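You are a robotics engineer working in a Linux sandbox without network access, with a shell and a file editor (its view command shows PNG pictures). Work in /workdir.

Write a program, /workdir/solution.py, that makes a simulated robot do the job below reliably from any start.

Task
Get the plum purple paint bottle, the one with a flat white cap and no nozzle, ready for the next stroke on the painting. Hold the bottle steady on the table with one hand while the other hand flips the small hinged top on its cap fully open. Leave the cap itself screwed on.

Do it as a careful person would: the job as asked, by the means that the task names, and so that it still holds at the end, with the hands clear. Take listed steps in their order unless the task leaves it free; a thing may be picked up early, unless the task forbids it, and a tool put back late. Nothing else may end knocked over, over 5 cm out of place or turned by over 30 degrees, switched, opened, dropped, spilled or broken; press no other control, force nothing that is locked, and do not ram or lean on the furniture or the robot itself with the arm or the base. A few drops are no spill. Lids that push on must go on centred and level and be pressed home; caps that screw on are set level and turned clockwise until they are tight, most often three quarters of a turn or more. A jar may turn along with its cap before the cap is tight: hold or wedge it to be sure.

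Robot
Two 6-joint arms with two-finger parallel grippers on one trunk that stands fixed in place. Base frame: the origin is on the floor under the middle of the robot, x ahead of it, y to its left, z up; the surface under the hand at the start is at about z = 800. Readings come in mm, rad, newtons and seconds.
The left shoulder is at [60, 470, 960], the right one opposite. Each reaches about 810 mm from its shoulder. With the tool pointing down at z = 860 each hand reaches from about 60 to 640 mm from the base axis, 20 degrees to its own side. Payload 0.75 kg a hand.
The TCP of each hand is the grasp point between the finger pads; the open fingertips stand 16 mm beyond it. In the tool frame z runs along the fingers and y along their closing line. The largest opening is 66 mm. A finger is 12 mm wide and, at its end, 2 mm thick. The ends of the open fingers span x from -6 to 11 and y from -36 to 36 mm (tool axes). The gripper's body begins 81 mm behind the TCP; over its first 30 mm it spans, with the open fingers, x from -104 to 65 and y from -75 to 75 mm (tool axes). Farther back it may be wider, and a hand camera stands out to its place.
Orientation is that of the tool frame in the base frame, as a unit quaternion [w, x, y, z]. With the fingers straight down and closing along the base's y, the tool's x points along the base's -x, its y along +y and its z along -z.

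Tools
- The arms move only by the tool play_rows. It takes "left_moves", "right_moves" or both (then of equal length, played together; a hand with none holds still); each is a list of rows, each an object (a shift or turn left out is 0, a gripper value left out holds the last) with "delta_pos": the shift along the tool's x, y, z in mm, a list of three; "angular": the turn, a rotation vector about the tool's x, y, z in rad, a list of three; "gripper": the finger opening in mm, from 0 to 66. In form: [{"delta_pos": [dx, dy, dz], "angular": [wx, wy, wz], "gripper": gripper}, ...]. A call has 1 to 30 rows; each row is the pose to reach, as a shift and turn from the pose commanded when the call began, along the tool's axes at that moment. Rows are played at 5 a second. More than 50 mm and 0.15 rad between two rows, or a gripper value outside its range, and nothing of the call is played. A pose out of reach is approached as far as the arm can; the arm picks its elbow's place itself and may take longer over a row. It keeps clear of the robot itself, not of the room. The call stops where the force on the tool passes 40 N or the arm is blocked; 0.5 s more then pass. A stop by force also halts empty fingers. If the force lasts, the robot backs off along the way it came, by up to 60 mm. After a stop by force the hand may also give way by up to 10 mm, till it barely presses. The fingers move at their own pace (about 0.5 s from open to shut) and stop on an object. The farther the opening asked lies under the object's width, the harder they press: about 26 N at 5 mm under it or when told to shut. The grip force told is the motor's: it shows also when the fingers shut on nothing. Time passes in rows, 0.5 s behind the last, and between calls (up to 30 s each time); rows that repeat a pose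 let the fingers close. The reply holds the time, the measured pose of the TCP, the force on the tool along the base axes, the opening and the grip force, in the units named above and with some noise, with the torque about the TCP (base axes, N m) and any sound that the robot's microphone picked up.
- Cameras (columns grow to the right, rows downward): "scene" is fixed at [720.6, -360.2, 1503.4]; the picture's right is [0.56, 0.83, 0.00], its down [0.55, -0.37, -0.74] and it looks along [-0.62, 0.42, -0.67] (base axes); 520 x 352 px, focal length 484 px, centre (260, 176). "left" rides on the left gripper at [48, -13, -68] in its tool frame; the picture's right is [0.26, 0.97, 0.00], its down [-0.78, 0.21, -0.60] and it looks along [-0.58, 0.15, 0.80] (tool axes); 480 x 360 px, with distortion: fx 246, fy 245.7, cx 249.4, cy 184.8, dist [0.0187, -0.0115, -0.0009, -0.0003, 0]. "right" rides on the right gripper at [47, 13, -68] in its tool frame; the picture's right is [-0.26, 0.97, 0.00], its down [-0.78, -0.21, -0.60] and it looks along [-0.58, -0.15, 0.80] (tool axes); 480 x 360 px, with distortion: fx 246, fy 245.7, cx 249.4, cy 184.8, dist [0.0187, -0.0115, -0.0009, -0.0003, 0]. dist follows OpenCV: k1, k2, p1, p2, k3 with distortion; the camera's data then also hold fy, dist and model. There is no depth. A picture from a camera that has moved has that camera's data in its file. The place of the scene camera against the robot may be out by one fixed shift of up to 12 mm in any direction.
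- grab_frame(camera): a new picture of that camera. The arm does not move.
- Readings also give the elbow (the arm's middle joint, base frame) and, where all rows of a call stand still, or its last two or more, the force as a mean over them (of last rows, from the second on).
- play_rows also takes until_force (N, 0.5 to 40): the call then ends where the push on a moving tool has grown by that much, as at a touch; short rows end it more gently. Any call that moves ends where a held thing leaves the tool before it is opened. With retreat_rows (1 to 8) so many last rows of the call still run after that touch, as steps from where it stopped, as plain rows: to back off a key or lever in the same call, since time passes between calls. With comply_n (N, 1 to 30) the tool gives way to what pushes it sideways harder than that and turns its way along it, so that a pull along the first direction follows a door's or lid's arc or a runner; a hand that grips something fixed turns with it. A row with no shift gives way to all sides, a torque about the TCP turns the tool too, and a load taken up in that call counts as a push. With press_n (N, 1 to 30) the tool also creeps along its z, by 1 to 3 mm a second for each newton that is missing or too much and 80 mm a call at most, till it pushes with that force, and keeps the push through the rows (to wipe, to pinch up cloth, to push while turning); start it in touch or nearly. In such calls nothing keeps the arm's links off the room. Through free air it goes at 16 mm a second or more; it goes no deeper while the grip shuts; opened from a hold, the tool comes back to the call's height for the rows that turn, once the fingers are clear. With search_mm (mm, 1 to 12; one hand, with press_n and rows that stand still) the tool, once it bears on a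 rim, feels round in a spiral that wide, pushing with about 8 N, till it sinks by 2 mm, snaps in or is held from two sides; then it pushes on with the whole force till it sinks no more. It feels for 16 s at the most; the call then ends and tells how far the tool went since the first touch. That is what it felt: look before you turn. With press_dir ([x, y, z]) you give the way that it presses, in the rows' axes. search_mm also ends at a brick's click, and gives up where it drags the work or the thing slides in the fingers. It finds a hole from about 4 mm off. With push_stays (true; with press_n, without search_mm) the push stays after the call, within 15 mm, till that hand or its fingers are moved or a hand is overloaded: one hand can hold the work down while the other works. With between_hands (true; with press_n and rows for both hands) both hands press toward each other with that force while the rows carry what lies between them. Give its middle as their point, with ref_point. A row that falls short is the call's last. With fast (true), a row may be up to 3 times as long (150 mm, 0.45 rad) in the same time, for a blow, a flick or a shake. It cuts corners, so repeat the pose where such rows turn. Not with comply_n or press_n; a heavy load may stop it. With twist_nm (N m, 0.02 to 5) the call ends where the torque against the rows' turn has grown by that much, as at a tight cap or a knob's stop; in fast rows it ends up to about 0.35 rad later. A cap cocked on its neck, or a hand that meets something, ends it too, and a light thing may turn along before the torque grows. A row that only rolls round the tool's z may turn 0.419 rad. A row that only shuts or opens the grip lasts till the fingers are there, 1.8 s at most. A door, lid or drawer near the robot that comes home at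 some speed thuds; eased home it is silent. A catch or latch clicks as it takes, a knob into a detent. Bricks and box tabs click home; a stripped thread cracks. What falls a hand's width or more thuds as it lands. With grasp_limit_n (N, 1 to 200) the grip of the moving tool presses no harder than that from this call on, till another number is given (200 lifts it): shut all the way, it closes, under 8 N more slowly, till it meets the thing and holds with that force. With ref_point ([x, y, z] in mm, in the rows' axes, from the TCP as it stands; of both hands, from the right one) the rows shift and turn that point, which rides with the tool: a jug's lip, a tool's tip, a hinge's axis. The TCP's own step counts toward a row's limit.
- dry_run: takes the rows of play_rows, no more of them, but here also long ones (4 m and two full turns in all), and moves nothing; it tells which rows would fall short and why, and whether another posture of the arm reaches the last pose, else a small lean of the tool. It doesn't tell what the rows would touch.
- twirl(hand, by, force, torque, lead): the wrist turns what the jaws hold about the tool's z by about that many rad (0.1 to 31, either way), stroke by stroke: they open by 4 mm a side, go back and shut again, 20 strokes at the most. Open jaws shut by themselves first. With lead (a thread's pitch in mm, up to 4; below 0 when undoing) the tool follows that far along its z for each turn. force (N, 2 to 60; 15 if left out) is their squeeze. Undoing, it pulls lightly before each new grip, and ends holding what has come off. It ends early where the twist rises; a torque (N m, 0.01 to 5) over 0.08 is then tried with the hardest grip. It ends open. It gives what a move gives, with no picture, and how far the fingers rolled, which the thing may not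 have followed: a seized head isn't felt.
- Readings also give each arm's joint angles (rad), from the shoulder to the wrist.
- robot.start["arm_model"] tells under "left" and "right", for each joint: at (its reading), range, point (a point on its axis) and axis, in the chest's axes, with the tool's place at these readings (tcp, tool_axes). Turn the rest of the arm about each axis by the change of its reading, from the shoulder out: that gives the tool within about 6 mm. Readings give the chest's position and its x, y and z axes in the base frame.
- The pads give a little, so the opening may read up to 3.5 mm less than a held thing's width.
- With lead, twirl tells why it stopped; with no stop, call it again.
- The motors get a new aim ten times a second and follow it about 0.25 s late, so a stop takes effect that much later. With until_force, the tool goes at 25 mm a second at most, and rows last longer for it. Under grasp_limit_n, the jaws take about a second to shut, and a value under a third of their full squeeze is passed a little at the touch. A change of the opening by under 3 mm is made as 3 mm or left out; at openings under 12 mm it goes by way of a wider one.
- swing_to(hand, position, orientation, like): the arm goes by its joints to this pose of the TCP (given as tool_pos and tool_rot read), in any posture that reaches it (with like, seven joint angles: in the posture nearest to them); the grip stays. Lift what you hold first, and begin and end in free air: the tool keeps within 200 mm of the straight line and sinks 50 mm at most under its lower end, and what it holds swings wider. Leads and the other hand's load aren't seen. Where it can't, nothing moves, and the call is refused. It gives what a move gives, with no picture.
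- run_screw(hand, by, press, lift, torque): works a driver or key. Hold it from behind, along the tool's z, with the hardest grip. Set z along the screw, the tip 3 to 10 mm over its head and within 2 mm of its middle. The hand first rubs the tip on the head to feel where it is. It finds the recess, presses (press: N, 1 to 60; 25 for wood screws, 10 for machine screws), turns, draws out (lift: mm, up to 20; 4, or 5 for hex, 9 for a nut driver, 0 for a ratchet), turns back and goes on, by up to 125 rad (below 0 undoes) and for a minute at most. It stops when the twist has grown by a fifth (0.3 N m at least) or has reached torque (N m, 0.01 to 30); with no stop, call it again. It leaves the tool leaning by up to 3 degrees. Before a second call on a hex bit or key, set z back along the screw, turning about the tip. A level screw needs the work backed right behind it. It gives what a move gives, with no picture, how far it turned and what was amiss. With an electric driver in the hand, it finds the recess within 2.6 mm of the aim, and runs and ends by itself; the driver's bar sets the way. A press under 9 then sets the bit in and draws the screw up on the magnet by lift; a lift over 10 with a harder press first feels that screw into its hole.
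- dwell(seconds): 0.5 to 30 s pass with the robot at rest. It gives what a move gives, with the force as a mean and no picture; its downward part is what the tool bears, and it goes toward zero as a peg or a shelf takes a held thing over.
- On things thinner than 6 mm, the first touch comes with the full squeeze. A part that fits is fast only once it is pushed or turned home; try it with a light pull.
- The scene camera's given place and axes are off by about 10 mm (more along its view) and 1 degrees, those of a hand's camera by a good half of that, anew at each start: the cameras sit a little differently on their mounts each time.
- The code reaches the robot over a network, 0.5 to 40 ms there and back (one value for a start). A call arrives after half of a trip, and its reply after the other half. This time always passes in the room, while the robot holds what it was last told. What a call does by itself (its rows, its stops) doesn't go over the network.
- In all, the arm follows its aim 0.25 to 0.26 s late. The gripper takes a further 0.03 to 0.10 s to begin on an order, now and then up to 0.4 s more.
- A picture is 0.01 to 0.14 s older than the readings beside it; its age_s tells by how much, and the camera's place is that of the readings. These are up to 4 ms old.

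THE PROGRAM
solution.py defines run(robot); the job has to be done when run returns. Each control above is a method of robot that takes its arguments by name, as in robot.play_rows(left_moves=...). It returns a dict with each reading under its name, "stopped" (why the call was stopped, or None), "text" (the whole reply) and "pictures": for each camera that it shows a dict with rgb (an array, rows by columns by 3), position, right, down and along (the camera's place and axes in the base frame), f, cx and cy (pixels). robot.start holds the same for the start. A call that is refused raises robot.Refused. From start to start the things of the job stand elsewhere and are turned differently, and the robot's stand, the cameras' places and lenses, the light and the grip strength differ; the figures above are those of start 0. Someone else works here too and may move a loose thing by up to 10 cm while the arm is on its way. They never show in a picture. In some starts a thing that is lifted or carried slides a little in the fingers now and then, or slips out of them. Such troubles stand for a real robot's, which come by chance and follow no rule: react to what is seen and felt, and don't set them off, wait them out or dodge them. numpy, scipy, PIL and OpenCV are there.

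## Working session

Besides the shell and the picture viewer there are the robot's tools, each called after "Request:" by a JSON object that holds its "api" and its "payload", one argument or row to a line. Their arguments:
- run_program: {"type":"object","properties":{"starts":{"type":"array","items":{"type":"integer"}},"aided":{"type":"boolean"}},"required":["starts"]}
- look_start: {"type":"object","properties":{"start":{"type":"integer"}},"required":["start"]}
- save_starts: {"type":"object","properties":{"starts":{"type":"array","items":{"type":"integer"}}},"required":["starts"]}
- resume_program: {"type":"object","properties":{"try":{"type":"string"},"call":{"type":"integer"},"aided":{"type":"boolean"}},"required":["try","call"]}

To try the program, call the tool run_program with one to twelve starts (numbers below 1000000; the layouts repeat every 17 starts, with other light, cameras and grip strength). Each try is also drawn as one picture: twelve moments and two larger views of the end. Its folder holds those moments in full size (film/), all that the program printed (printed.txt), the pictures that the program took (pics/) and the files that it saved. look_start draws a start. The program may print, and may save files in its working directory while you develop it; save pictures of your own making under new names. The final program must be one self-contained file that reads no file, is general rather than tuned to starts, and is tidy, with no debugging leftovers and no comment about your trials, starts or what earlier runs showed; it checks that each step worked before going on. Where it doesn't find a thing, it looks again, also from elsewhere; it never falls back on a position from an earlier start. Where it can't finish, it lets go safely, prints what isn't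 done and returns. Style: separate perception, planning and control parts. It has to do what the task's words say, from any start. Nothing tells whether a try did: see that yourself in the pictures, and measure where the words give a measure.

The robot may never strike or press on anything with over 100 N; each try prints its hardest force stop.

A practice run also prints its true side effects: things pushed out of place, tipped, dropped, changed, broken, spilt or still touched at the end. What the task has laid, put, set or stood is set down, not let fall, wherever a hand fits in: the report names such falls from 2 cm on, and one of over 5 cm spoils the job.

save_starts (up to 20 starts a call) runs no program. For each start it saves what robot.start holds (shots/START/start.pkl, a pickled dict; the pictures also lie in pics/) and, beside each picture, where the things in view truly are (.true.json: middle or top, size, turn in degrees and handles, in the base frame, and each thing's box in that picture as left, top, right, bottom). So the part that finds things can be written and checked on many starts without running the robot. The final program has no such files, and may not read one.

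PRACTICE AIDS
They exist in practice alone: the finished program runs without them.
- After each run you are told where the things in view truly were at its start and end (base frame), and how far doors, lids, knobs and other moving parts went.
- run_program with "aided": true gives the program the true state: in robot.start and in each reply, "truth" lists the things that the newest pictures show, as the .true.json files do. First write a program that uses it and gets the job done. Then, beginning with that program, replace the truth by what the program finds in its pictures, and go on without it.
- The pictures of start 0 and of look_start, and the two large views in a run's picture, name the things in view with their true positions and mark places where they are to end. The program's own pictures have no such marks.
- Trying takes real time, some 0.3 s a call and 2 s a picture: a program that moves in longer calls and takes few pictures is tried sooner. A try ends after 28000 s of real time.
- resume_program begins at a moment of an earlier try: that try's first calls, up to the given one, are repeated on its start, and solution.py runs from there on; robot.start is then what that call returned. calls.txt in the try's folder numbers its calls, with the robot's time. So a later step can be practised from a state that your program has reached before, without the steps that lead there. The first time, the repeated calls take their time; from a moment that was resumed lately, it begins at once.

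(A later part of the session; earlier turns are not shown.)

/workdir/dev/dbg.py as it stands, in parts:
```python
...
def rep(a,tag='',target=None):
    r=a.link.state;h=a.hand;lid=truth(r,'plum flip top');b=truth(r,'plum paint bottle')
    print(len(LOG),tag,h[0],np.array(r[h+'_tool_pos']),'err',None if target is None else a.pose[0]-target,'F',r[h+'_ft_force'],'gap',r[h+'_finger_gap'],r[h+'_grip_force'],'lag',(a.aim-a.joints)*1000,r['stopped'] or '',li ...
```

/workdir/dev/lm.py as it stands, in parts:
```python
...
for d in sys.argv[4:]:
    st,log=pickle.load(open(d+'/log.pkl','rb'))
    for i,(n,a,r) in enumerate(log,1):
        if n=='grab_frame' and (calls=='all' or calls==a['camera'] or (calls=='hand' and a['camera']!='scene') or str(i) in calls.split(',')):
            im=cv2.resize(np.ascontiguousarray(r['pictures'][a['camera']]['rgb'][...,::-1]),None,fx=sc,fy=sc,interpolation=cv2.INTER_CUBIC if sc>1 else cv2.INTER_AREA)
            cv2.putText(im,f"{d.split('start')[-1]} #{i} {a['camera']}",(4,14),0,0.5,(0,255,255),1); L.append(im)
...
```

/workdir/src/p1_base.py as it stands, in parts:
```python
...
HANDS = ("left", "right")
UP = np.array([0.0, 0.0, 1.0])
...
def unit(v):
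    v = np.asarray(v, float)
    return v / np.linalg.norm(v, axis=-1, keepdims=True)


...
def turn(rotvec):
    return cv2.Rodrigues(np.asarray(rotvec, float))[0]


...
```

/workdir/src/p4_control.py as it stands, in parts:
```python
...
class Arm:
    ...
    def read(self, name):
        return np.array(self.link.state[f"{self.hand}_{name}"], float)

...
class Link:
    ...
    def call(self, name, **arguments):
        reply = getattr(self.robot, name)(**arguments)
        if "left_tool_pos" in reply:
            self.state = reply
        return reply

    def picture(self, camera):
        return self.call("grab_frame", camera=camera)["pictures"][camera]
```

View /workdir/dev/m.png

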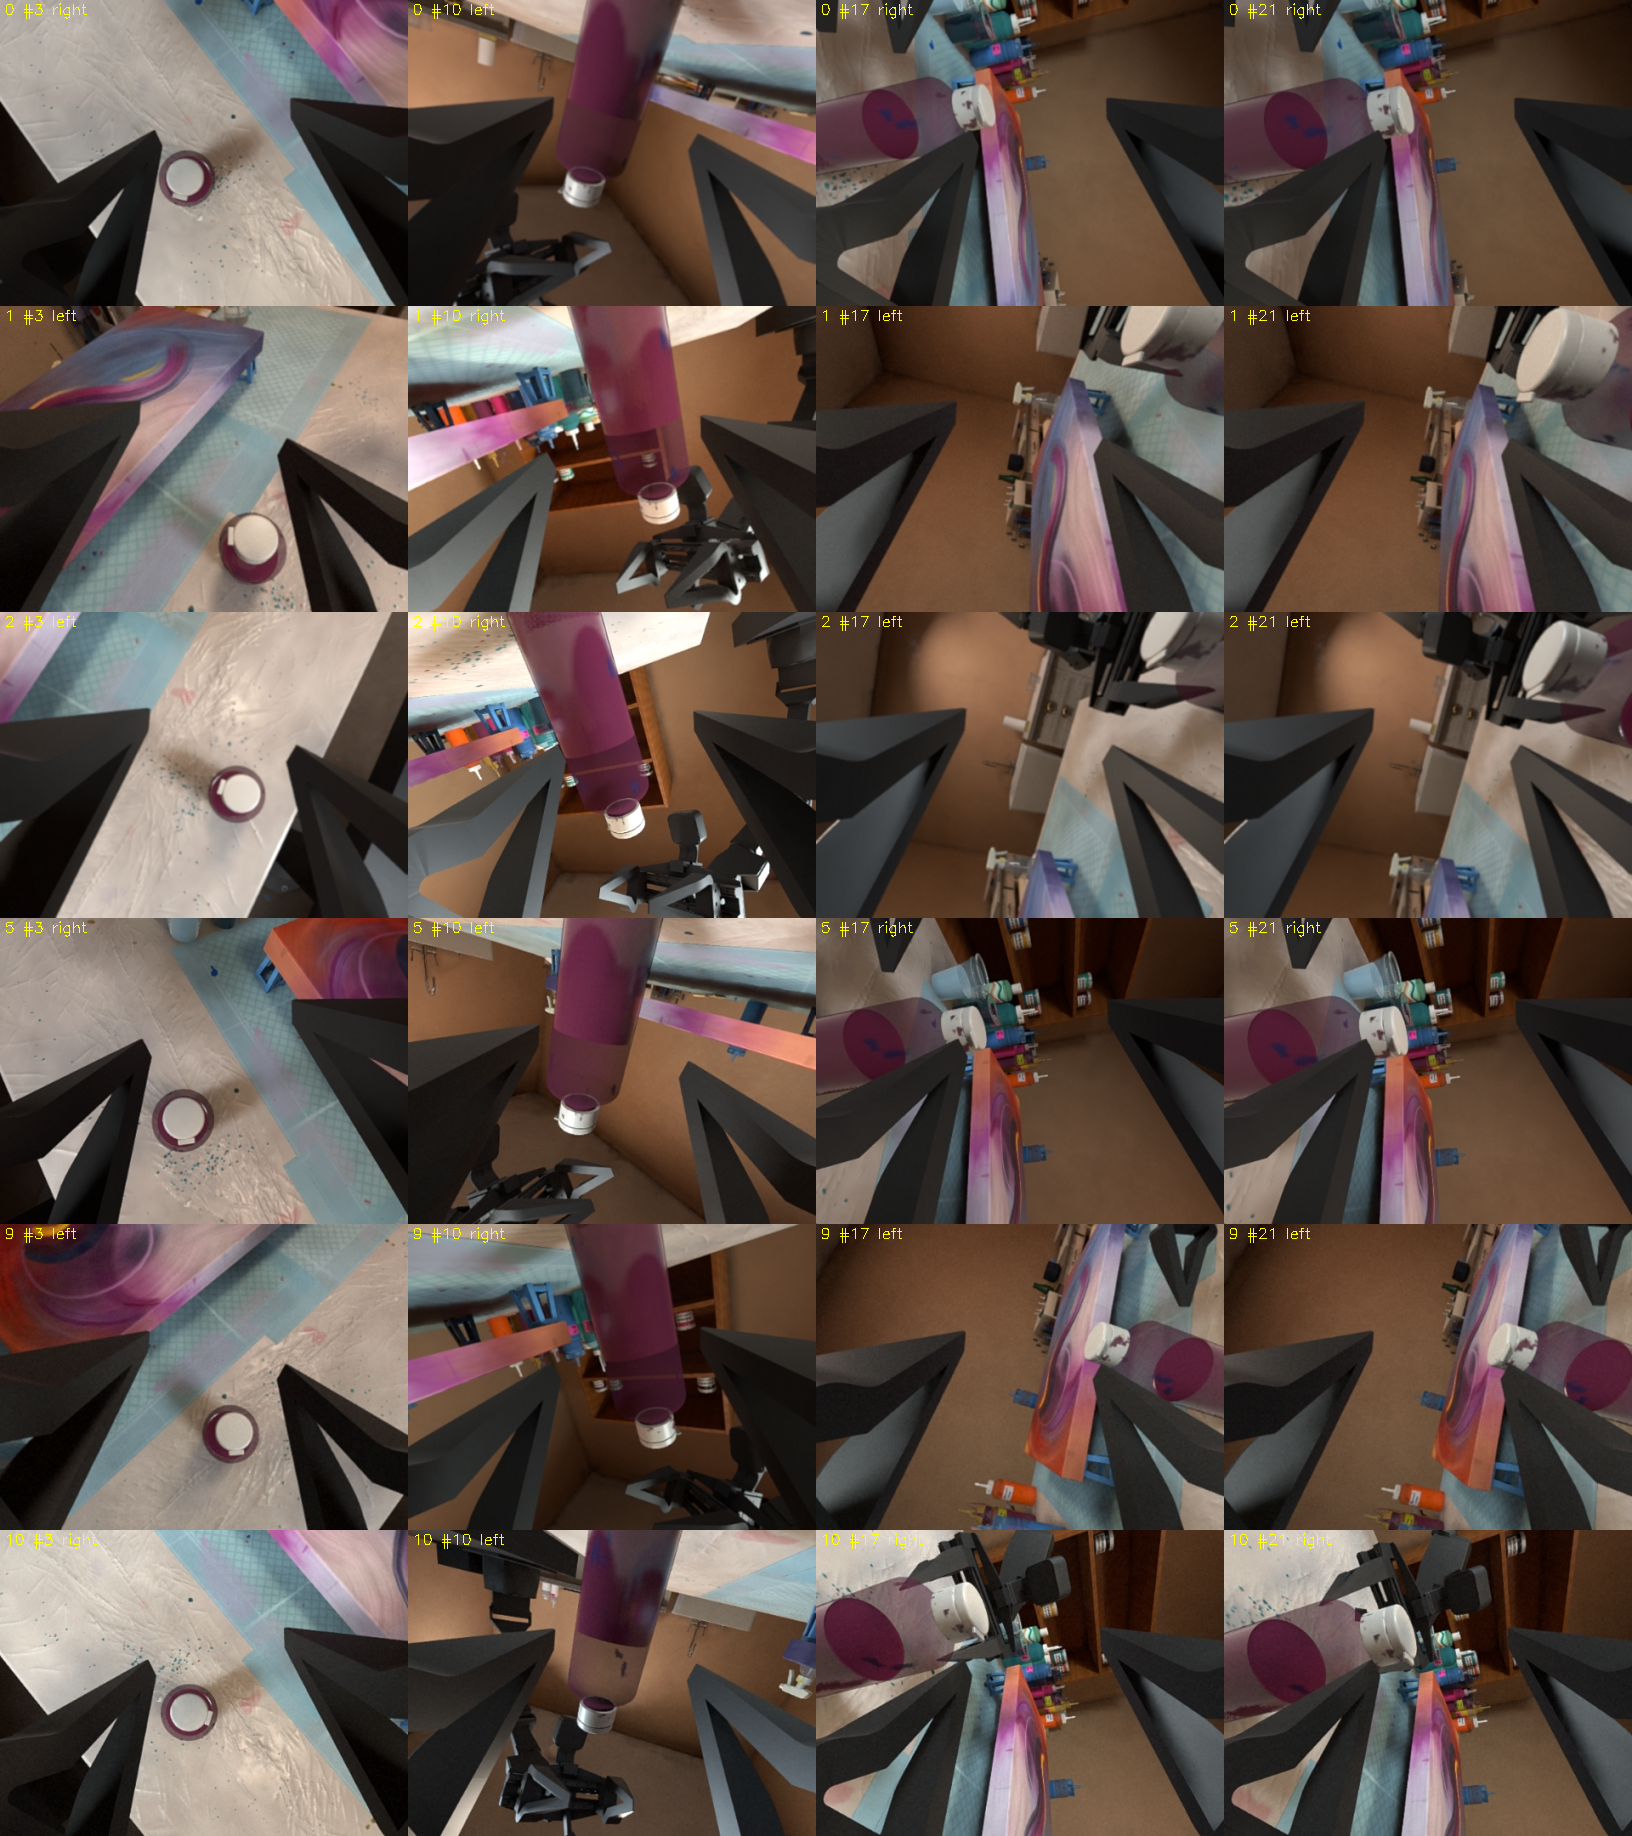

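```bash
cd /workdir; cat > src/p2_see.py <<'E'

# ======================================================================================
# Perception
# ======================================================================================

# The bottle, as (radius, height) with the height counted from the top of the shut lid.
BOTTLE_HEIGHT = 170.0
BODY = np.array([(25.5, -170.0), (27.3, -168.8), (28.0, -166.5), (28.0, -43.0), (27.6, -39.5), (26.4, -35.8),
                 (24.4, -32.0), (21.6, -28.4), (18.0, -25.2), (14.0, -22.8)])
CAP = np.array([(15.0, -21.0), (15.4, -20.6), (15.4, -1.4), (15.0, -0.4), (14.0, 0.0)])
CAP_RADIUS = 15.4
LID_THICKNESS = 6.0

# Where each hand's camera nominally sits in its tool frame: place, then rows right, down, along.
MOUNTS = {"left": (np.array([47.5, -12.65, -68.0]),
                   np.array([[0.256, 0.967, 0.0], [-0.776, 0.2055, -0.597], [-0.577, 0.153, 0.8025]])),
          "right": (np.array([47.5, 12.65, -68.0]),
                    np.array([[-0.256, 0.967, 0.0], [-0.776, -0.2055, -0.597], [-0.577, -0.153, 0.8025]]))}


class Camera:
    """A lens at a place; the rows of `axes` are the picture's right, down and viewing direction."""

    def __init__(self, picture, position, axes):
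        self.picture, self.position, self.axes = picture, position, axes
        self.focal = np.array([picture["f"], picture.get("fy", picture["f"])])
        self.centre = np.array([picture["cx"], picture["cy"]])
        self.size = np.array(picture["rgb"].shape[1::-1])
        self.dist = picture.get("dist", np.zeros(5))

    def project(self, points):
        local = (points - self.position) @ self.axes.T
        depth = np.maximum(local[..., 2], 5.0)
        x, y = np.clip(local[..., 0] / depth, -1.8, 1.8), np.clip(local[..., 1] / depth, -1.8, 1.8)
        k1, k2, p1, p2, k3 = self.dist
        r2 = x * x + y * y
        gain = 1 + r2 * (k1 + r2 * (k2 + r2 * k3))
        return np.stack([x * gain + 2 * p1 * x * y + p2 * (r2 + 2 * x * x),
                         y * gain + p1 * (r2 + 2 * y * y) + 2 * p2 * x * y], axis=-1) * self.focal + self.centre

    def ray(self, pixel):
        return unit(np.r_[(np.asarray(pixel) - self.centre) / self.focal, 1.0] @ self.axes)

    def shows(self, pixels, border=3):
        return np.all((pixels > border) & (pixels < self.size - 1 - border), axis=-1)


def given_camera(picture):
    axes = np.array([picture["right"], picture["down"], picture["along"]])
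    return Camera(picture, np.array(picture["position"], float), Rotation.from_matrix(axes).as_matrix())


def sample(image, pixels):
    return map_coordinates(image, [pixels[..., 1], pixels[..., 0]], order=1, mode="nearest")


def outward_normals(camera, points, outward):
    """Pixels of outline points, and the outline's normals in the picture."""
    pixels = camera.project(points)
    along = camera.project(points + 0.2 * np.cross(outward, unit(points - camera.position))) - pixels
    normals = np.c_[along[:, 1], -along[:, 0]] / np.maximum(np.linalg.norm(along, axis=1), 1e-9)[:, None]
    flip = np.sum((camera.project(points + 0.2 * outward) - pixels) * normals, axis=1) < 0
    return pixels, np.where(flip[:, None], -normals, normals)


def strongest_edges(strength, pixels, normals, reach):
    """Along each normal, the pixel where strength(inner, outer) peaks, and that peak."""
    offsets = np.arange(-reach - 0.5, reach + 0.75, 0.5)
    line = pixels[:, None] + normals[:, None] * offsets[None, :, None]
    values = strength(line - 1.25 * normals[:, None], line + 1.25 * normals[:, None])
    k = (values * (1 - 0.4 * (offsets / reach) ** 2))[:, 1:-1].argmax(axis=1) + 1
    rows = np.arange(len(pixels))
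    a, b, c = values[rows, k - 1], values[rows, k], values[rows, k + 1]
    fraction = np.clip(0.5 * (a - c) / np.minimum(a - 2 * b + c, -1e-6), -1, 1)
    return pixels + normals * (offsets[k] + 0.5 * fraction)[:, None], b


# ---- the hand's camera, measured against the fingers ---------------------------------

def finger_outline(gap):
    """Points on the fingers' edges that a hand's camera sees against the room, with their outward ways."""
    points, outward = [], []
    for side in (-1.0, 1.0):
        near, far = np.array([6.5, side * gap / 2, 16.0]), np.array([-3.1, side * gap / 2, 16.0])
        inner, outer = np.array([-0.352, side * 0.094, -1.0]), np.array([0.206, side * 0.421, -1.0])
        edges = [(near + 0.2 * (far - near), near + 0.8 * (far - near), 10, (0.0, -side, 1.0)),
                 (far + 2 * inner, far + 45 * inner, 20, (-1.0, -side, 0.0)),
                 (near + [0, side * 2.35, 0] + 2 * outer, near + [0, side * 2.35, 0] + 30 * outer, 20, (1.0, side, 1.0))]
        for first, last, count, way in edges:
            points += list(np.linspace(first, last, count))
            across = np.cross(np.cross(last - first, way), last - first)
            outward += [(unit(last - first), unit(across))] * count
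    return np.array(points), np.array(outward)


class HandEye:
    """The true place of a hand's camera on its gripper."""

    SPREAD = np.array([5.0, 5.0, 5.0, 0.006, 0.006, 0.006])

    def __init__(self, hand):
        self.place, axes = MOUNTS[hand]
        self.axes = Rotation.from_matrix(axes).as_matrix()
        self.error = np.zeros(6)
        self.matches = []

    def on_tool(self, picture, error=None):
        error = self.error if error is None else error
        return Camera(picture, self.place + error[:3], self.axes @ turn(error[3:]).T)

    def tool_pose(self, picture):
        given = given_camera(picture)
        axes = given.axes.T @ self.axes
        return given.position - axes @ self.place, axes

    def in_base(self, picture):
        position, axes = self.tool_pose(picture)
        camera = self.on_tool(picture)
        return Camera(picture, position + axes @ camera.position, camera.axes @ axes.T)

    def outline(self, picture, gap, error=None):
        camera = self.on_tool(picture, error)
        points, ways = finger_outline(gap)
        pixels = camera.project(points)
        along = unit(camera.project(points + 0.2 * ways[:, 0]) - pixels)
        normals = np.c_[along[:, 1], -along[:, 0]]
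        middles = camera.project(np.c_[np.full(len(points), 2.0), np.sign(points[:, 1]) * gap / 2, np.zeros(len(points))])
        return points, pixels, normals * np.sign(np.sum((pixels - middles) * normals, axis=1))[:, None]

    def calibrate(self, picture, gap):
        """Fit the camera's place to the fingers' outline; tells which share of the outline agrees."""
        light = gaussian_filter(np.sqrt(picture["rgb"].mean(axis=2) + 4.0), 0.8)

        def rise(inner, outer):
            return sample(light, outer) - sample(light, inner)

        def merit(error):
            _, pixels, normals = self.outline(picture, gap, error)
            return np.clip(rise(pixels - 4 * normals, pixels + 4 * normals), -2.0, 2.5).mean()

        error = self.error
        if not self.matches:
            steps = np.arange(-16.0, 16.1, 2.0)
            grid = [np.r_[np.array([a, b, c]) @ self.axes, 0, 0, 0] for a in steps for b in steps for c in steps[::2]]
            error = max(grid, key=merit)
        for reach in (8, 4, 2) if not self.matches else (3, 2):
            points, pixels, normals = self.outline(picture, gap, error)
            targets, peaks = strongest_edges(rise, pixels, normals, reach)
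            good = (peaks > 0.8) & self.on_tool(picture).shows(pixels)
            match = points[good], targets[good], normals[good]
            known = [np.vstack(parts) for parts in zip(match, *self.matches)]

            def misfit(e):
                off = np.sum((self.on_tool(picture, e).project(known[0]) - known[1]) * known[2], axis=1)
                return np.r_[off / (0.2 * reach), e / self.SPREAD]

            error = least_squares(misfit, error, loss="cauchy", x_scale=self.SPREAD).x
        share = np.sum(np.abs(misfit(error)[:good.sum()]) < 2.0) / len(good)
        if share > 0.4:
            self.error = error
            self.matches.append(match)
        return share

    def finger_mask(self, picture, gap):
        """The pixels that the hand's own fingers cover."""
        camera, mask = self.on_tool(picture), np.zeros(picture["rgb"].shape[:2], np.uint8)
        for side in (-1.0, 1.0):
            corners = [(x + slope * back, side * (gap / 2 + y + flare * back), 16.0 - back) for back in (0, 20, 40, 52)
                       for x, slope, y, flare in ((6.5, 0.33, 0, 0.094), (-3.1, -0.352, 0, 0.094), (6.5, 0.206, 2.35, 0.421))]
            cv2.fillConvexPoly(mask, cv2.convexHull(camera.project(np.array(corners)).round().astype(np.int32)), 1)
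        return cv2.dilate(mask, np.ones((7, 7), np.uint8))


# ---- the bottle ----------------------------------------------------------------------

class View:
    """A picture made ready for finding the bottle in it."""

    def __init__(self, camera, hidden=None):
        self.camera = camera
        rgb = camera.picture["rgb"].astype(np.float32)
        self.hidden = np.zeros(rgb.shape[:2], np.uint8) if hidden is None else hidden
        red, green, blue = self.colour = np.sqrt(gaussian_filter(rgb, (0.7, 0.7, 0)) + 6.0).transpose(2, 0, 1)
        logs = 2 * np.log(self.colour)
        self.tint = gaussian_filter(0.5 * (logs[0] + logs[2]) - logs[1], 0.6)
        self.light = (red + green + blue) / 3
        self.white = 1.6 * self.colour.min(axis=0) - 0.6 * self.colour.max(axis=0)

    def shows(self, pixels):
        index = np.clip(pixels.round().astype(int), 0, self.camera.size - 1)
        return self.camera.shows(pixels) & (self.hidden[index[..., 1], index[..., 0]] == 0)

    def body_edge(self, inner, outer):
        """How much a step looks like the rim of the plum-tinted body."""
        tint = sample(self.tint, inner) - sample(self.tint, outer)
        light = sample(self.light, outer) - sample(self.light, inner)
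        return 6.0 * tint + 0.5 * np.maximum(light, 0.0)

    def cap_edge(self, inner, outer):
        """How much a step looks like the rim of the white cap."""
        white = sample(self.white, inner) - sample(self.white, outer)
        return 0.6 * np.maximum(white, -0.3 * white)


def frame_about(axis):
    x = unit(np.cross([0.0, 1.0, 0.0], axis))
    return np.column_stack([x, np.cross(axis, x), axis])


def lathe_outline(profile, eye, around, along):
    """Outline of a convex solid of revolution about z as seen from `eye`: points and outward ways."""
    distance, facing = np.hypot(eye[0], eye[1]), np.arctan2(eye[1], eye[0])
    closed = np.vstack([[0.0, profile[0, 1]], profile, [0.0, profile[-1, 1]]])
    steps = np.diff(closed, axis=0)
    ways = unit(np.c_[steps[:, 1], -steps[:, 0]])
    angles = np.arange(around) * 2 * np.pi / around
    flat_eye = np.c_[distance * np.cos(angles), np.full(around, eye[2])]
    seen = np.einsum("apk,pk->ap", flat_eye[:, None] - closed[None, :-1], ways) > 0
    a, p = np.nonzero(seen[:, 1:] != seen[:, :-1])
    sight = unit(flat_eye[a] - profile[p])
    normal = np.c_[sight[:, 1], -sight[:, 0]]
    normal *= np.sign(np.sum(normal * (ways[p] + ways[p + 1]), axis=1))[:, None]
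    rows = [np.c_[angles[a], profile[p], normal]]
    for start, step, way in zip(profile[:-1], steps[1:-1], ways[1:-1]):
        count = int(round(np.linalg.norm(step) / along))
        for r, z in start + step * ((np.arange(count) + 0.5) / max(count, 1))[:, None]:
            cosine = (r - way[1] * (eye[2] - z) / way[0]) / max(distance, 1e-6)
            if abs(cosine) < 1:
                rows.append([[s * np.arccos(cosine), r, z, *way] for s in (-1, 1)])
    angle, r, z, nr, nz = np.vstack(rows).T
    c, s = np.cos(angle + facing), np.sin(angle + facing)
    return np.c_[r * c, r * s, z], np.c_[nr * c, nr * s, nz]


def blocks(profile, eye, points):
    """Which points lie behind a solid of revolution about z."""
    path = points[:, None] + unit(eye - points)[:, None] * np.arange(1.5, 120.0, 1.5)[None, :, None]
    radius = np.interp(path[..., 2], profile[:, 1], profile[:, 0], left=-1.0, right=-1.0)
    return np.any(np.hypot(path[..., 0], path[..., 1]) < radius + 0.5, axis=1)


class Bottle:
    """A pose of the bottle: the middle of its shut lid's top, and its axis."""

    def __init__(self, top, axis=UP):
        self.top, self.axis = np.array(top, float), unit(axis)
        self.frame = frame_about(self.axis)
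        self.body_share = self.cap_share = self.merit = 0.0

    def at(self, height):
        """The point of the axis at a height over the bottle's foot."""
        return self.top + self.axis * (height - BOTTLE_HEIGHT)

    def moved(self, change):
        return Bottle(self.top + change[:3], turn([change[3], change[4], 0.0]) @ self.axis)

    def place(self, points):
        return self.top + points @ self.frame.T

    def outline(self, camera, lid_shut=True):
        """Outline points and their outward ways in the bottle's frame, and which of them are the cap's."""
        eye = (camera.position - self.top) @ self.frame
        body, body_ways = lathe_outline(BODY, eye, 48, 3.5)
        cap, cap_ways = lathe_outline(CAP if lid_shut else np.minimum(CAP, [99.0, -LID_THICKNESS])[:3], eye, 56, 1.7)
        clear = ~blocks(CAP, eye, body) & (np.hypot(body[:, 0], body[:, 1]) > CAP_RADIUS)
        free = ~blocks(BODY, eye, cap) & (lid_shut | (cap[:, 2] < -LID_THICKNESS - 0.5))
        return (np.vstack([body[clear], cap[free]]), np.vstack([body_ways[clear], cap_ways[free]]),
                np.arange(clear.sum() + free.sum()) >= clear.sum())


def outline_edges(view, is_cap):
    def strength(inner, outer):
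        values = np.empty(inner.shape[:-1])
        values[is_cap] = view.cap_edge(inner[is_cap], outer[is_cap])
        values[~is_cap] = view.body_edge(inner[~is_cap], outer[~is_cap])
        return values
    return strength


def bottle_guesses(view, guess, spread, lid_shut, count=4):
    """Slide the expected outline over the picture at several distances; the best few poses."""
    camera, found = view.camera, []
    anchor = guess.at(BOTTLE_HEIGHT - 20.0)
    distance = np.linalg.norm(anchor - camera.position)
    reach = int(min(90.0, spread * camera.focal[0] / distance))
    steps = np.arange(-reach, reach + 1, 2.5)
    shifts = np.stack(np.meshgrid(steps, steps), axis=-1).reshape(-1, 2)
    for scale in (0.88, 0.94, 1.0, 1.06, 1.13):
        bottle = Bottle(guess.top + (anchor - camera.position) * (scale - 1), guess.axis)
        points, ways, is_cap = (part[::2] for part in bottle.outline(camera, lid_shut))
        pixels, normals = outward_normals(camera, bottle.place(points), ways @ bottle.frame.T)
        spots = pixels[:, None] + shifts[None]
        values = outline_edges(view, is_cap)(spots - 2.5 * normals[:, None], spots + 2.5 * normals[:, None])
        values = np.where(view.shows(spots), np.clip(values, -0.3, 1.2), 0.25)
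        weights = np.where(is_cap | (points[:, 2] > -70.0), 1.0, 0.4)
        merits = weights @ values / weights.sum()
        for _ in range(2):
            k = merits.argmax()
            centre = bottle.at(BOTTLE_HEIGHT - 20.0)
            pixel = camera.project(centre)
            shift = (camera.ray(pixel + shifts[k]) - camera.ray(pixel)) * np.linalg.norm(centre - camera.position)
            found.append((merits[k], Bottle(bottle.top + shift, bottle.axis)))
            merits = np.where(np.linalg.norm(shifts - shifts[k], axis=1) < 9, -9.0, merits)
    return [bottle for _, bottle in sorted(found, key=lambda pair: -pair[0])[:count]]


def refine_bottle(view, bottle, lid_shut, reaches=(9, 6, 4, 2.5, 1.5)):
    """Pull the bottle's outline onto the picture's edges and rate how well it lies on them."""
    camera = view.camera
    for reach in reaches:
        points, ways, is_cap = bottle.outline(camera, lid_shut)
        pixels, normals = outward_normals(camera, bottle.place(points), ways @ bottle.frame.T)
        targets, peaks = strongest_edges(outline_edges(view, is_cap), pixels, normals, reach)
        shown = view.shows(pixels)
        weights = np.clip(peaks - 0.15, 0.0, 0.7) / 0.7 * shown
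        start = bottle

        def offsets(change):
            return np.sum((camera.project(start.moved(change).place(points)) - targets) * normals, axis=1)

        def misfit(change):
            off = offsets(change) / (0.25 * reach)
            return np.r_[np.sign(off) * np.sqrt(weights * np.log1p(off * off)), change[:3] / 15.0,
                         start.moved(change).axis[:2] / 0.06]

        change = least_squares(misfit, np.zeros(5), x_scale=[1, 1, 1, 0.01, 0.01], max_nfev=12).x
        bottle = start.moved(change)
    agrees = weights * (np.abs(offsets(change)) < 1.0)
    bottle.cap_share = agrees[is_cap].sum() / max((shown & is_cap).sum(), 25)
    bottle.body_share = agrees[~is_cap].sum() / max((shown & ~is_cap).sum(), 25)
    bottle.merit = 0.5 * (bottle.cap_share + bottle.body_share)
    return bottle


def fit_bottle(view, guess, spread=25.0, lid_shut=True):
    """The bottle's pose in a view, looked for within `spread` of a guess."""
    starts = [guess] + bottle_guesses(view, guess, spread, lid_shut)
    return max((refine_bottle(view, start, lid_shut) for start in starts), key=lambda bottle: bottle.merit)

E
cat > dev/load.py <<'E'
for f in ['p1_base','p2_see','p3_plan']: exec(open(f'/workdir/src/{f}.py').read())
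import pickle,json,time,glob,sys
np.set_printoptions(precision=1,suppress=True,linewidth=220)
def truth(r,name):
    t=[t for t in r.get('truth',[]) if t['name']==name]
    return t[0] if t else None
def pics(d):
    st,log=pickle.load(open(d+'/log.pkl','rb'))[:2];state=st;out=[]
    for i,(n,a,r) in enumerate(log,1):
        if 'left_tool_pos' in r: state=r
        if n=='grab_frame':
            c=a['camera'];out.append((i,c,r['pictures'][c],state.get(c+'_finger_gap'),r))
    return st,out
def draw(view,b,lid_shut=True,size=300,half=None,label='',extra=None):
    cam=view.camera;pts,ways,cap=b.outline(cam,lid_shut);u=cam.project(b.place(pts))
    c=cam.project(b.at(150));half=half or int(np.clip(45*cam.focal[0]/np.linalg.norm(b.top-cam.position),30,150));s=size/(2*half)
    M=np.array([[s,0,size/2-s*c[0]],[0,s,size/2-s*c[1]]])
    im=cv2.warpAffine(np.ascontiguousarray(cam.picture['rgb'][...,::-1]),M,(size,size),flags=cv2.INTER_CUBIC)
    im=(255*(im/255.)**0.8).astype('uint8')
    for p,k,v in zip(u,cap,view.shows(u)):
        if v: cv2.circle(im,tuple((16*(M@np.r_[p,1])).astype(int)),12,(0,0,255) if k else (0,255,0),-1,cv2.LINE_AA,4)
    if extra is not None:
        for p in cam.project(extra): cv2.circle(im,tuple((16*(M@np.r_[p,1])).astype(int)),12,(255,128,0),-1,cv2.LINE_AA,4)
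    cv2.putText(im,label,(3,13),0,0.45,(0,255,255),1);return im
def sheet(L,cols,out='dev/m.png'):
    L=list(L)
    while len(L)%cols: L.append(L[0]*0)
    cv2.imwrite(out,np.vstack([np.hstack(L[i:i+cols]) for i in range(0,len(L),cols)]))
E
cat > dev/fit1.py <<'E'
exec(open('dev/load.py').read())
L=[];FITS=[]
for d in sys.argv[1:]:
    st,P=pics(d);eyes={h:HandEye(h) for h in HANDS}
    for h in HANDS:
        t0=time.time();s=eyes[h].calibrate(st['pictures'][h],66);print(d,h,s,eyes[h].error[:3],np.degrees(eyes[h].error[3:]),round(time.time()-t0,1))
    top=np.array(truth(st,'plum flip top')['centre'])+[0,0,3]
    for i,c,pic,gap,r in P:
        if c=='scene': continue
        s=eyes[c].calibrate(pic,gap)
        v=View(eyes[c].in_base(pic),eyes[c].finger_mask(pic,gap));t0=time.time()
        b=fit_bottle(v,Bottle(top));FITS.append((v,b))
        print('  ',i,c,'cal',s,eyes[c].error[:3],'off',b.top-top,np.degrees(b.axis[:2]),'cap %.2f body %.2f'%(b.cap_share,b.body_share),round(time.time()-t0,1))
        if i not in(11,24): L.append(draw(v,b,label=f"{d.split('start')[-1]} #{i} {b.cap_share:.2f} {b.body_share:.2f}"))
sheet(L,6)
E
python3 dev/fit1.py runs/005_start{0,1,2,5,9,10}
```

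```text
runs/005_start0 left 0.95 [-2.7 -1.6 -0.9] [ 0.3  0.1 -0.2] 1.4
runs/005_start0 right 0.89 [ 1.2 -3.8 -8.4] [ 0.6  0.6 -0.3] 1.4
   3 right cal 1.0 [ 1.2 -3.9 -8.4] off [-1.9  1.9 -0.1] [ 0.2 -1.6] cap 0.89 body 1.00 0.3
   7 left cal 0.85 [-2.6 -1.6 -1.1] off [-12.2  -4.8  -0.6] [-4.8  3.5] cap 0.75 body 0.84 0.4
   10 left cal 0.88 [-2.6 -1.6 -1.2] off [-9.6 -5.9 -0. ] [-2.9  0.3] cap 0.86 body 0.87 0.4
   11 right cal 0.98 [ 1.2 -4.  -8.4] off [-2.2  1.7 -0.2] [ 0.2 -1.5] cap 0.89 body 1.00 0.3
   13 right cal 0.92 [ 1.2 -3.9 -8.4] off [-5.3  4.2  0.9] [-0.1 -2. ] cap 0.85 body 0.74 0.4
   17 right cal 0.82 [ 1.3 -4.  -8.4] off [-4.7  3.   1.4] [ 1.7 -1.2] cap 0.98 body 0.64 0.4
   21 right cal 0.86 [ 1.3 -4.  -8.4] off [-4.6  2.5  1.4] [ 1.6 -1.3] cap 0.95 body 0.72 0.4
   24 right cal 0.99 [ 1.3 -4.  -8.5] off [-1.   4.8 -0.3] [-0.7 -3.3] cap 0.96 body 0.62 0.4
runs/005_start1 left 0.97 [-3.2 -0.6 -0.2] [-0.4  0.1 -0.3] 1.4
runs/005_start1 right 1.0 [ 0.1 -1.7  7. ] [-0.4  0.2  0.1] 1.4
   3 left cal 0.89 [-3.3 -0.8 -0.2] off [-3.  -6.   9.7] [-1.3  5. ] cap 0.80 body 0.93 0.4
   7 right cal 0.32 [ 0.1 -1.7  7. ] off [-8.7 -1.1  1.9] [ 0.4 -7.2] cap 0.68 body 0.88 0.4
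   10 right cal 0.4 [ 0.1 -1.7  7. ] off [-7.   5.2  1.8] [ 0.2 -1.4] cap 0.98 body 0.58 0.4
   11 left cal 0.84 [-3.3 -0.8 -0.2] off [-3.2 -5.7  8.7] [-1.1  4.7] cap 0.79 body 1.00 0.4
   13 left cal 0.7 [-3.3 -0.8 -0.3] off [-2.5  5.5 25.6] [-8.5 -0.1] cap 0.39 body 0.00 0.4
   17 left cal 0.71 [-3.3 -0.7 -0.3] off [ 5.4 -1.2 -0.4] [0.5 2.2] cap 0.69 body 0.48 0.5
   21 left cal 0.72 [-3.3 -0.7 -0.4] off [ 3.9  1.5 -0.9] [ 1.  -0.1] cap 0.57 body 0.48 0.5
   24 left cal 0.42 [-3.3 -0.7 -0.4] off [ 3.6  0.7 -1.5] [-0.6  0.6] cap 0.53 body 0.52 0.5
runs/005_start2 left 0.97 [-3.3 -4.2  0.9] [-0.2 -0.5 -0.1] 1.4
runs/005_start2 right 1.0 [ 1.6 -3.4 -6.9] [-0.7  0.1 -0. ] 1.4
   3 left cal 0.8 [-3.3 -4.1  0.9] off [ 3.2  1.4 -2.3] [-1.8 -1.4] cap 0.76 body 0.96 0.3
   7 right cal 0.5 [ 1.6 -3.4 -7. ] off [ 15.4 -23.2   6.2] [-5.4 -4.4] cap 0.95 body 0.79 0.4
   10 right cal 0.57 [ 1.6 -3.3 -7. ] off [ 15.  -16.1   6.2] [-3.  -0.6] cap 1.00 body 0.60 0.4
   11 left cal 0.79 [-3.2 -4.1  0.9] off [ 3.1  1.4 -2.4] [-1.7 -1.4] cap 0.76 body 1.00 0.3
   13 left cal 0.86 [-3.2 -4.1  0.8] off [  9.  -26.4  -3.9] [ 4.9 -0.7] cap 0.53 body 0.03 0.4
   17 left cal 0.87 [-3.2 -4.1  0.7] off [ -4.9  -4.4 -11.4] [0.2 1.1] cap 0.52 body 0.47 0.5
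   21 left cal 0.88 [-3.2 -4.1  0.7] off [-5.4 -2.6 -9.4] [-0.7  0.2] cap 0.65 body 0.68 0.5
   24 left cal 0.7 [-3.3 -4.2  0.7] off [-5.  -2.  -9.1] [-0.4  0.3] cap 0.63 body 0.68 0.5
runs/005_start5 left 0.98 [1.  1.3 3.7] [-0.5  0.  -0.6] 1.3
runs/005_start5 right 1.0 [-7.  -3.9 -2.4] [-0.1 -0.   0.1] 1.3
   3 right cal 1.0 [-7.1 -3.9 -2.3] off [-2.8 -1.4 -0.7] [ 2.9 -2.1] cap 0.80 body 1.00 0.3
   7 left cal 0.62 [0.9 1.3 3.6] off [-9.5 -8.3  1.9] [-2.8  4.3] cap 0.79 body 0.78 0.4
   10 left cal 0.71 [0.9 1.2 3.6] off [-6.2 -8.3  2.1] [1.4 0.8] cap 1.00 body 0.80 0.4
   11 right cal 0.95 [-7.1 -3.9 -2.3] off [-2.8 -1.5 -0.3] [ 2.9 -2. ] cap 0.86 body 1.00 0.3
   13 right cal 0.78 [-7.1 -4.  -2.4] off [ 6.7 -5.  -1.9] [ 3.1 -2. ] cap 0.96 body 0.67 0.4
   17 right cal 0.69 [-7.1 -4.  -2.4] off [10.8 -5.6 -2.8] [ 3.2 -1.7] cap 0.93 body 0.79 0.4
   21 right cal 0.69 [-7.1 -4.  -2.4] off [11.  -6.4 -2.2] [ 3.9 -0.8] cap 0.92 body 0.74 0.5
   24 right cal 0.65 [-7.1 -4.  -2.4] off [11.7 -5.4 -2.8] [ 4.  -0.9] cap 1.00 body 0.82 0.5
runs/005_start9 left 0.99 [ 3.3 -2.7 -3.8] [ 0.1 -0.1  0.3] 1.3
runs/005_start9 right 1.0 [-0.1 -2.2  2.3] [ 0.2  0.2 -0.1] 1.3
   3 left cal 0.98 [ 3.2 -2.8 -3.9] off [ 3.3  5.5 -7.9] [-1.  -3.8] cap 0.91 body 0.98 0.3
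   7 right cal 0.42 [-0.1 -2.2  2.2] off [-8.8 -6.7  2.2] [-0.8 -3.4] cap 1.00 body 0.63 0.4
   10 right cal 0.4 [-0.1 -2.2  2.2] off [-6.2 -0.3  3.4] [ 0.3 -0.7] cap 1.00 body 0.54 0.4
   11 left cal 0.85 [ 3.2 -2.8 -3.9] off [ 3.5  5.6 -8.1] [-0.7 -3.9] cap 0.92 body 1.00 0.3
   13 left cal 0.95 [ 3.2 -2.8 -3.9] off [ -0.2  -5.6 -15.1] [-2.6 -3.6] cap 0.91 body 0.60 0.3
   17 left cal 0.9 [ 3.3 -2.7 -4. ] off [ -0.1 -13.7 -17.8] [-4.1 -1.2] cap 0.76 body 0.75 0.4
   21 left cal 0.9 [ 3.3 -2.7 -4. ] off [ -2.6 -12.3 -14.8] [-1.1 -4.7] cap 0.84 body 0.70 0.4
   24 left cal 0.66 [ 3.2 -2.8 -4. ] off [ -2.8 -12.4 -14.8] [-1.1 -4.7] cap 0.77 body 0.72 0.4
runs/005_start10 left 1.0 [-1.2 -1.5 -2.9] [0.3 0.1 0.2] 1.3
runs/005_start10 right 1.0 [ 1.6 -2.  -7.4] [ 0.2 -0.4 -0.7] 1.3
   3 right cal 1.0 [ 1.6 -2.  -7.4] off [ 0.  -5.7  2.2] [ 1.  -1.3] cap 0.90 body 1.00 0.3
   7 left cal 0.52 [-1.1 -1.5 -2.9] off [-3.  -3.7 -6.2] [1.8 0.4] cap 0.49 body 0.87 0.4
   10 left cal 0.57 [-1.1 -1.5 -3. ] off [-2.8 -4.1 -5.8] [ 1.3 -0.7] cap 0.97 body 0.88 0.4
   11 right cal 1.0 [ 1.6 -2.  -7.4] off [ 0.4 -6.2  2.6] [ 1.  -1.3] cap 0.90 body 1.00 0.3
   13 right cal 0.63 [ 1.6 -2.  -7.5] off [-16.5 -17.   33.8] [2.8 6.4] cap 0.38 body 0.08 0.4
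   17 right cal 0.76 [ 1.6 -2.  -7.5] off [23.6 -8.5  8.9] [-2.3 -4.3] cap 0.62 body 0.47 0.5
   21 right cal 0.54 [ 1.6 -2.  -7.5] off [22.3 -9.2  9. ] [-2.2 -1.8] cap 0.69 body 0.83 0.4
   24 right cal 0.44 [ 1.6 -2.  -7.5] off [22.6 -8.8  8.7] [-2.2 -1.9] cap 0.81 body 0.80 0.4
```

View /workdir/dev/m.png

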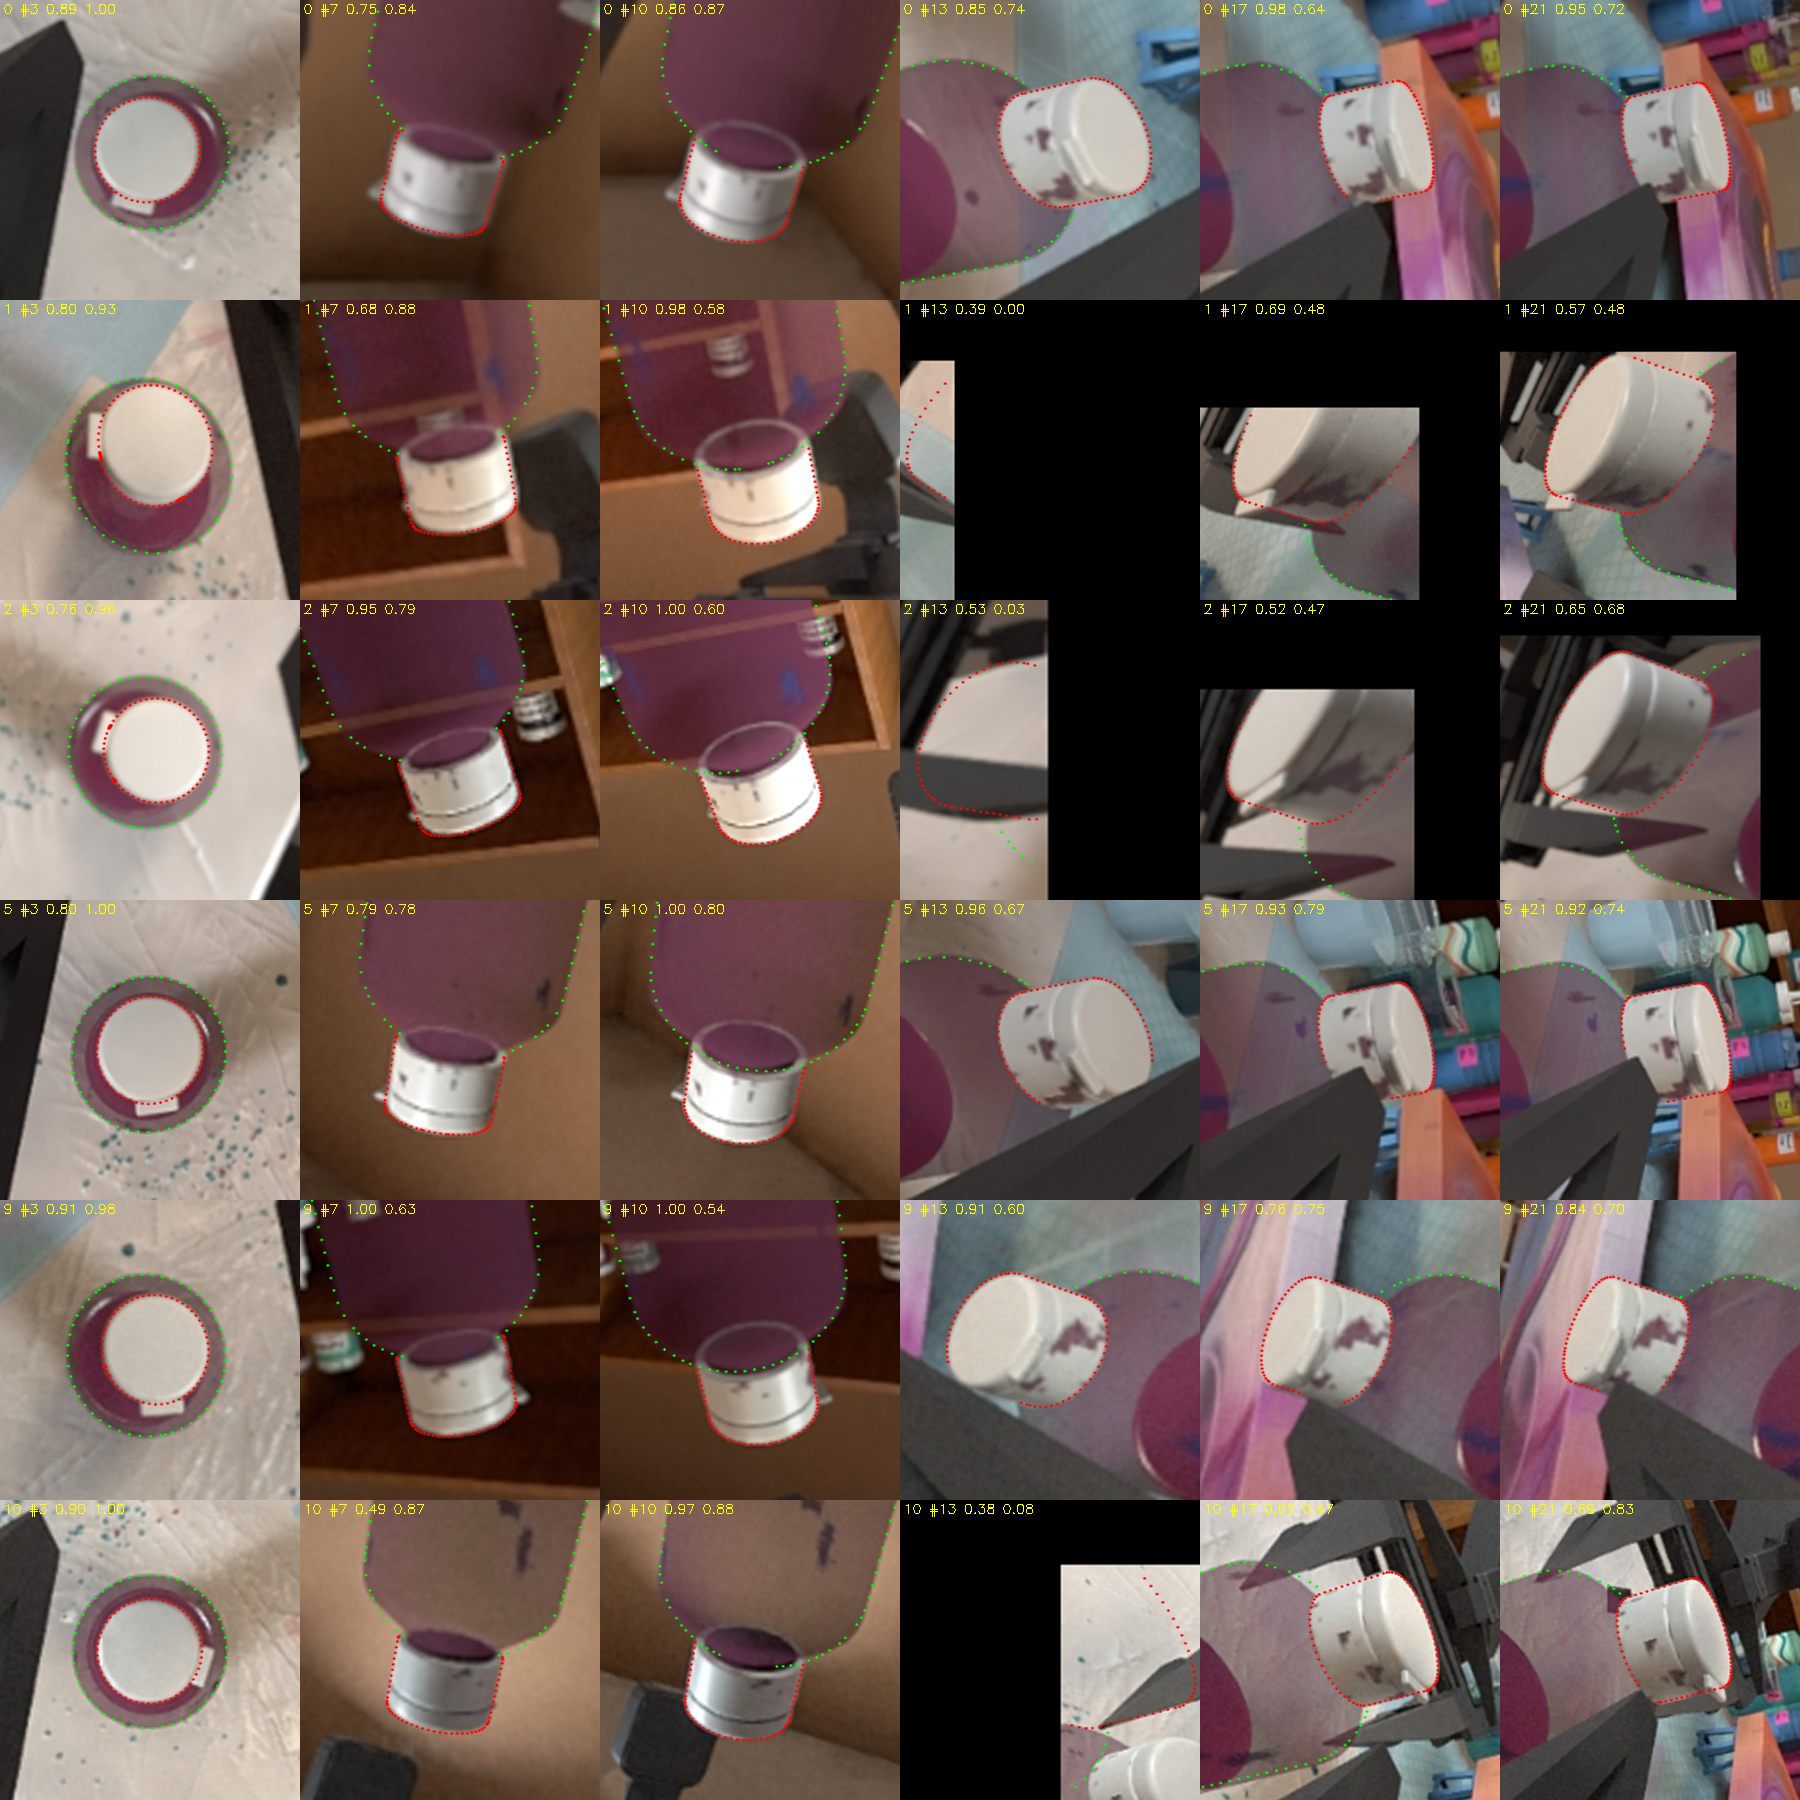

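```bash
cd /workdir; cat > dev/prof.py <<'E'
exec(open('dev/load.py').read())
np.set_printoptions(precision=2)
FITS=[]
for d in sys.argv[1:]:
    st,P=pics(d);eyes={h:HandEye(h) for h in HANDS}
    for h in HANDS: eyes[h].calibrate(st['pictures'][h],66)
    top=np.array(truth(st,'plum flip top')['centre'])+[0,0,3]
    for i,c,pic,gap,r in P:
        if c=='scene' or i in(11,24): continue
        v=View(eyes[c].in_base(pic),eyes[c].finger_mask(pic,gap))
        b=fit_bottle(v,Bottle(top))
        if b.merit>0.5: FITS.append([v,b])
def mk(x):
    global BODY,CAP
    z0,h,pw,pw2,rc,zb,rr,zf=x
    t=np.linspace(0,1,9)[:-1];a=t*np.pi/2
    BODY=np.array([(25.5,zf),(27.3,zf+1.2),(28,zf+3.5)]+[(13+15*np.cos(k)**pw,z0+h*np.sin(k)**pw2) for k in a])
    CAP=np.array([(rc-.4,zb),(rc,zb+.4),(rc,-rr),(rc-.3*rr,-.3*rr),(rc-rr,0)])
def score(x):
    mk(x);tot=0
    for v,b in FITS:
        b2=refine_bottle(v,b,True,(2.5,1.5))
        pts,ways,cap=b2.outline(v.camera);u,n=outward_normals(v.camera,b2.place(pts),ways@b2.frame.T)
        t,pk=strongest_edges(outline_edges(v,cap),u,n,2.5);w=np.clip(pk-.15,0,.7)*v.shows(u)
        off=((t-u)*n).sum(1);tot+=(w*np.log1p((off/.5)**2)).sum()/w.sum()
    return tot/len(FITS)
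x=np.array([-43,21,1,1,15.4,-21,1.4,-170.]);step=np.array([2,2,.15,.15,.15,.4,.5,2.])
best=score(x);print(best)
for rnd in range(5):
    for k in range(len(x)):
        for s in(1,-1):
            moved=False
            while True:
                y=x.copy();y[k]+=s*step[k]
                if k==1 or k==0: y[1]=y[1]-(s*step[0] if k==0 else 0)
                sc=score(y)
                if sc<best: best,x,moved=sc,y,True
                else: break
            if moved: break
    mk(x)
    for f in FITS: f[1]=refine_bottle(f[0],f[1],True,(4,2.5,1.5))
    best=score(x);print(rnd,best,x,flush=True);step*=.65
mk(x);print(BODY.round(1).tolist(),CAP.round(2).tolist())
E
time python3 dev/prof.py runs/005_start{0,1,2,5,9,10}
```

```text
0.6965991783424588
0 0.6679431679670889 [ -43.    21.     1.3    1.    15.4  -20.6    1.9 -170. ]
1 0.6499301419801198 [ -43.     21.      1.3     1.     15.5   -21.12    2.23 -170.  ]
2 0.6469145410002332 [ -43.     21.      1.3     0.94   15.56  -20.95    2.23 -170.  ]
3 0.6481363222811228 [ -43.     21.      1.3     0.85   15.56  -20.95    2.23 -170.  ]
4 0.6435291120677168 [ -43.     21.      1.3     0.93   15.56  -21.02    2.23 -170.36]
[[25.5, -170.4], [27.3, -169.2], [28.0, -166.9], [28.0, -43.0], [27.6, -38.4], [26.5, -34.4], [24.8, -30.9], [22.6, -27.8], [20.0, -25.3], [17.3, -23.5], [14.8, -22.4]] [[15.16, -21.02], [15.56, -20.62], [15.56, -2.22], [14.89, -0.67], [13.34, 0.0]]
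real	2m8.921s
user	2m8.749s
sys	0m0.138s
```

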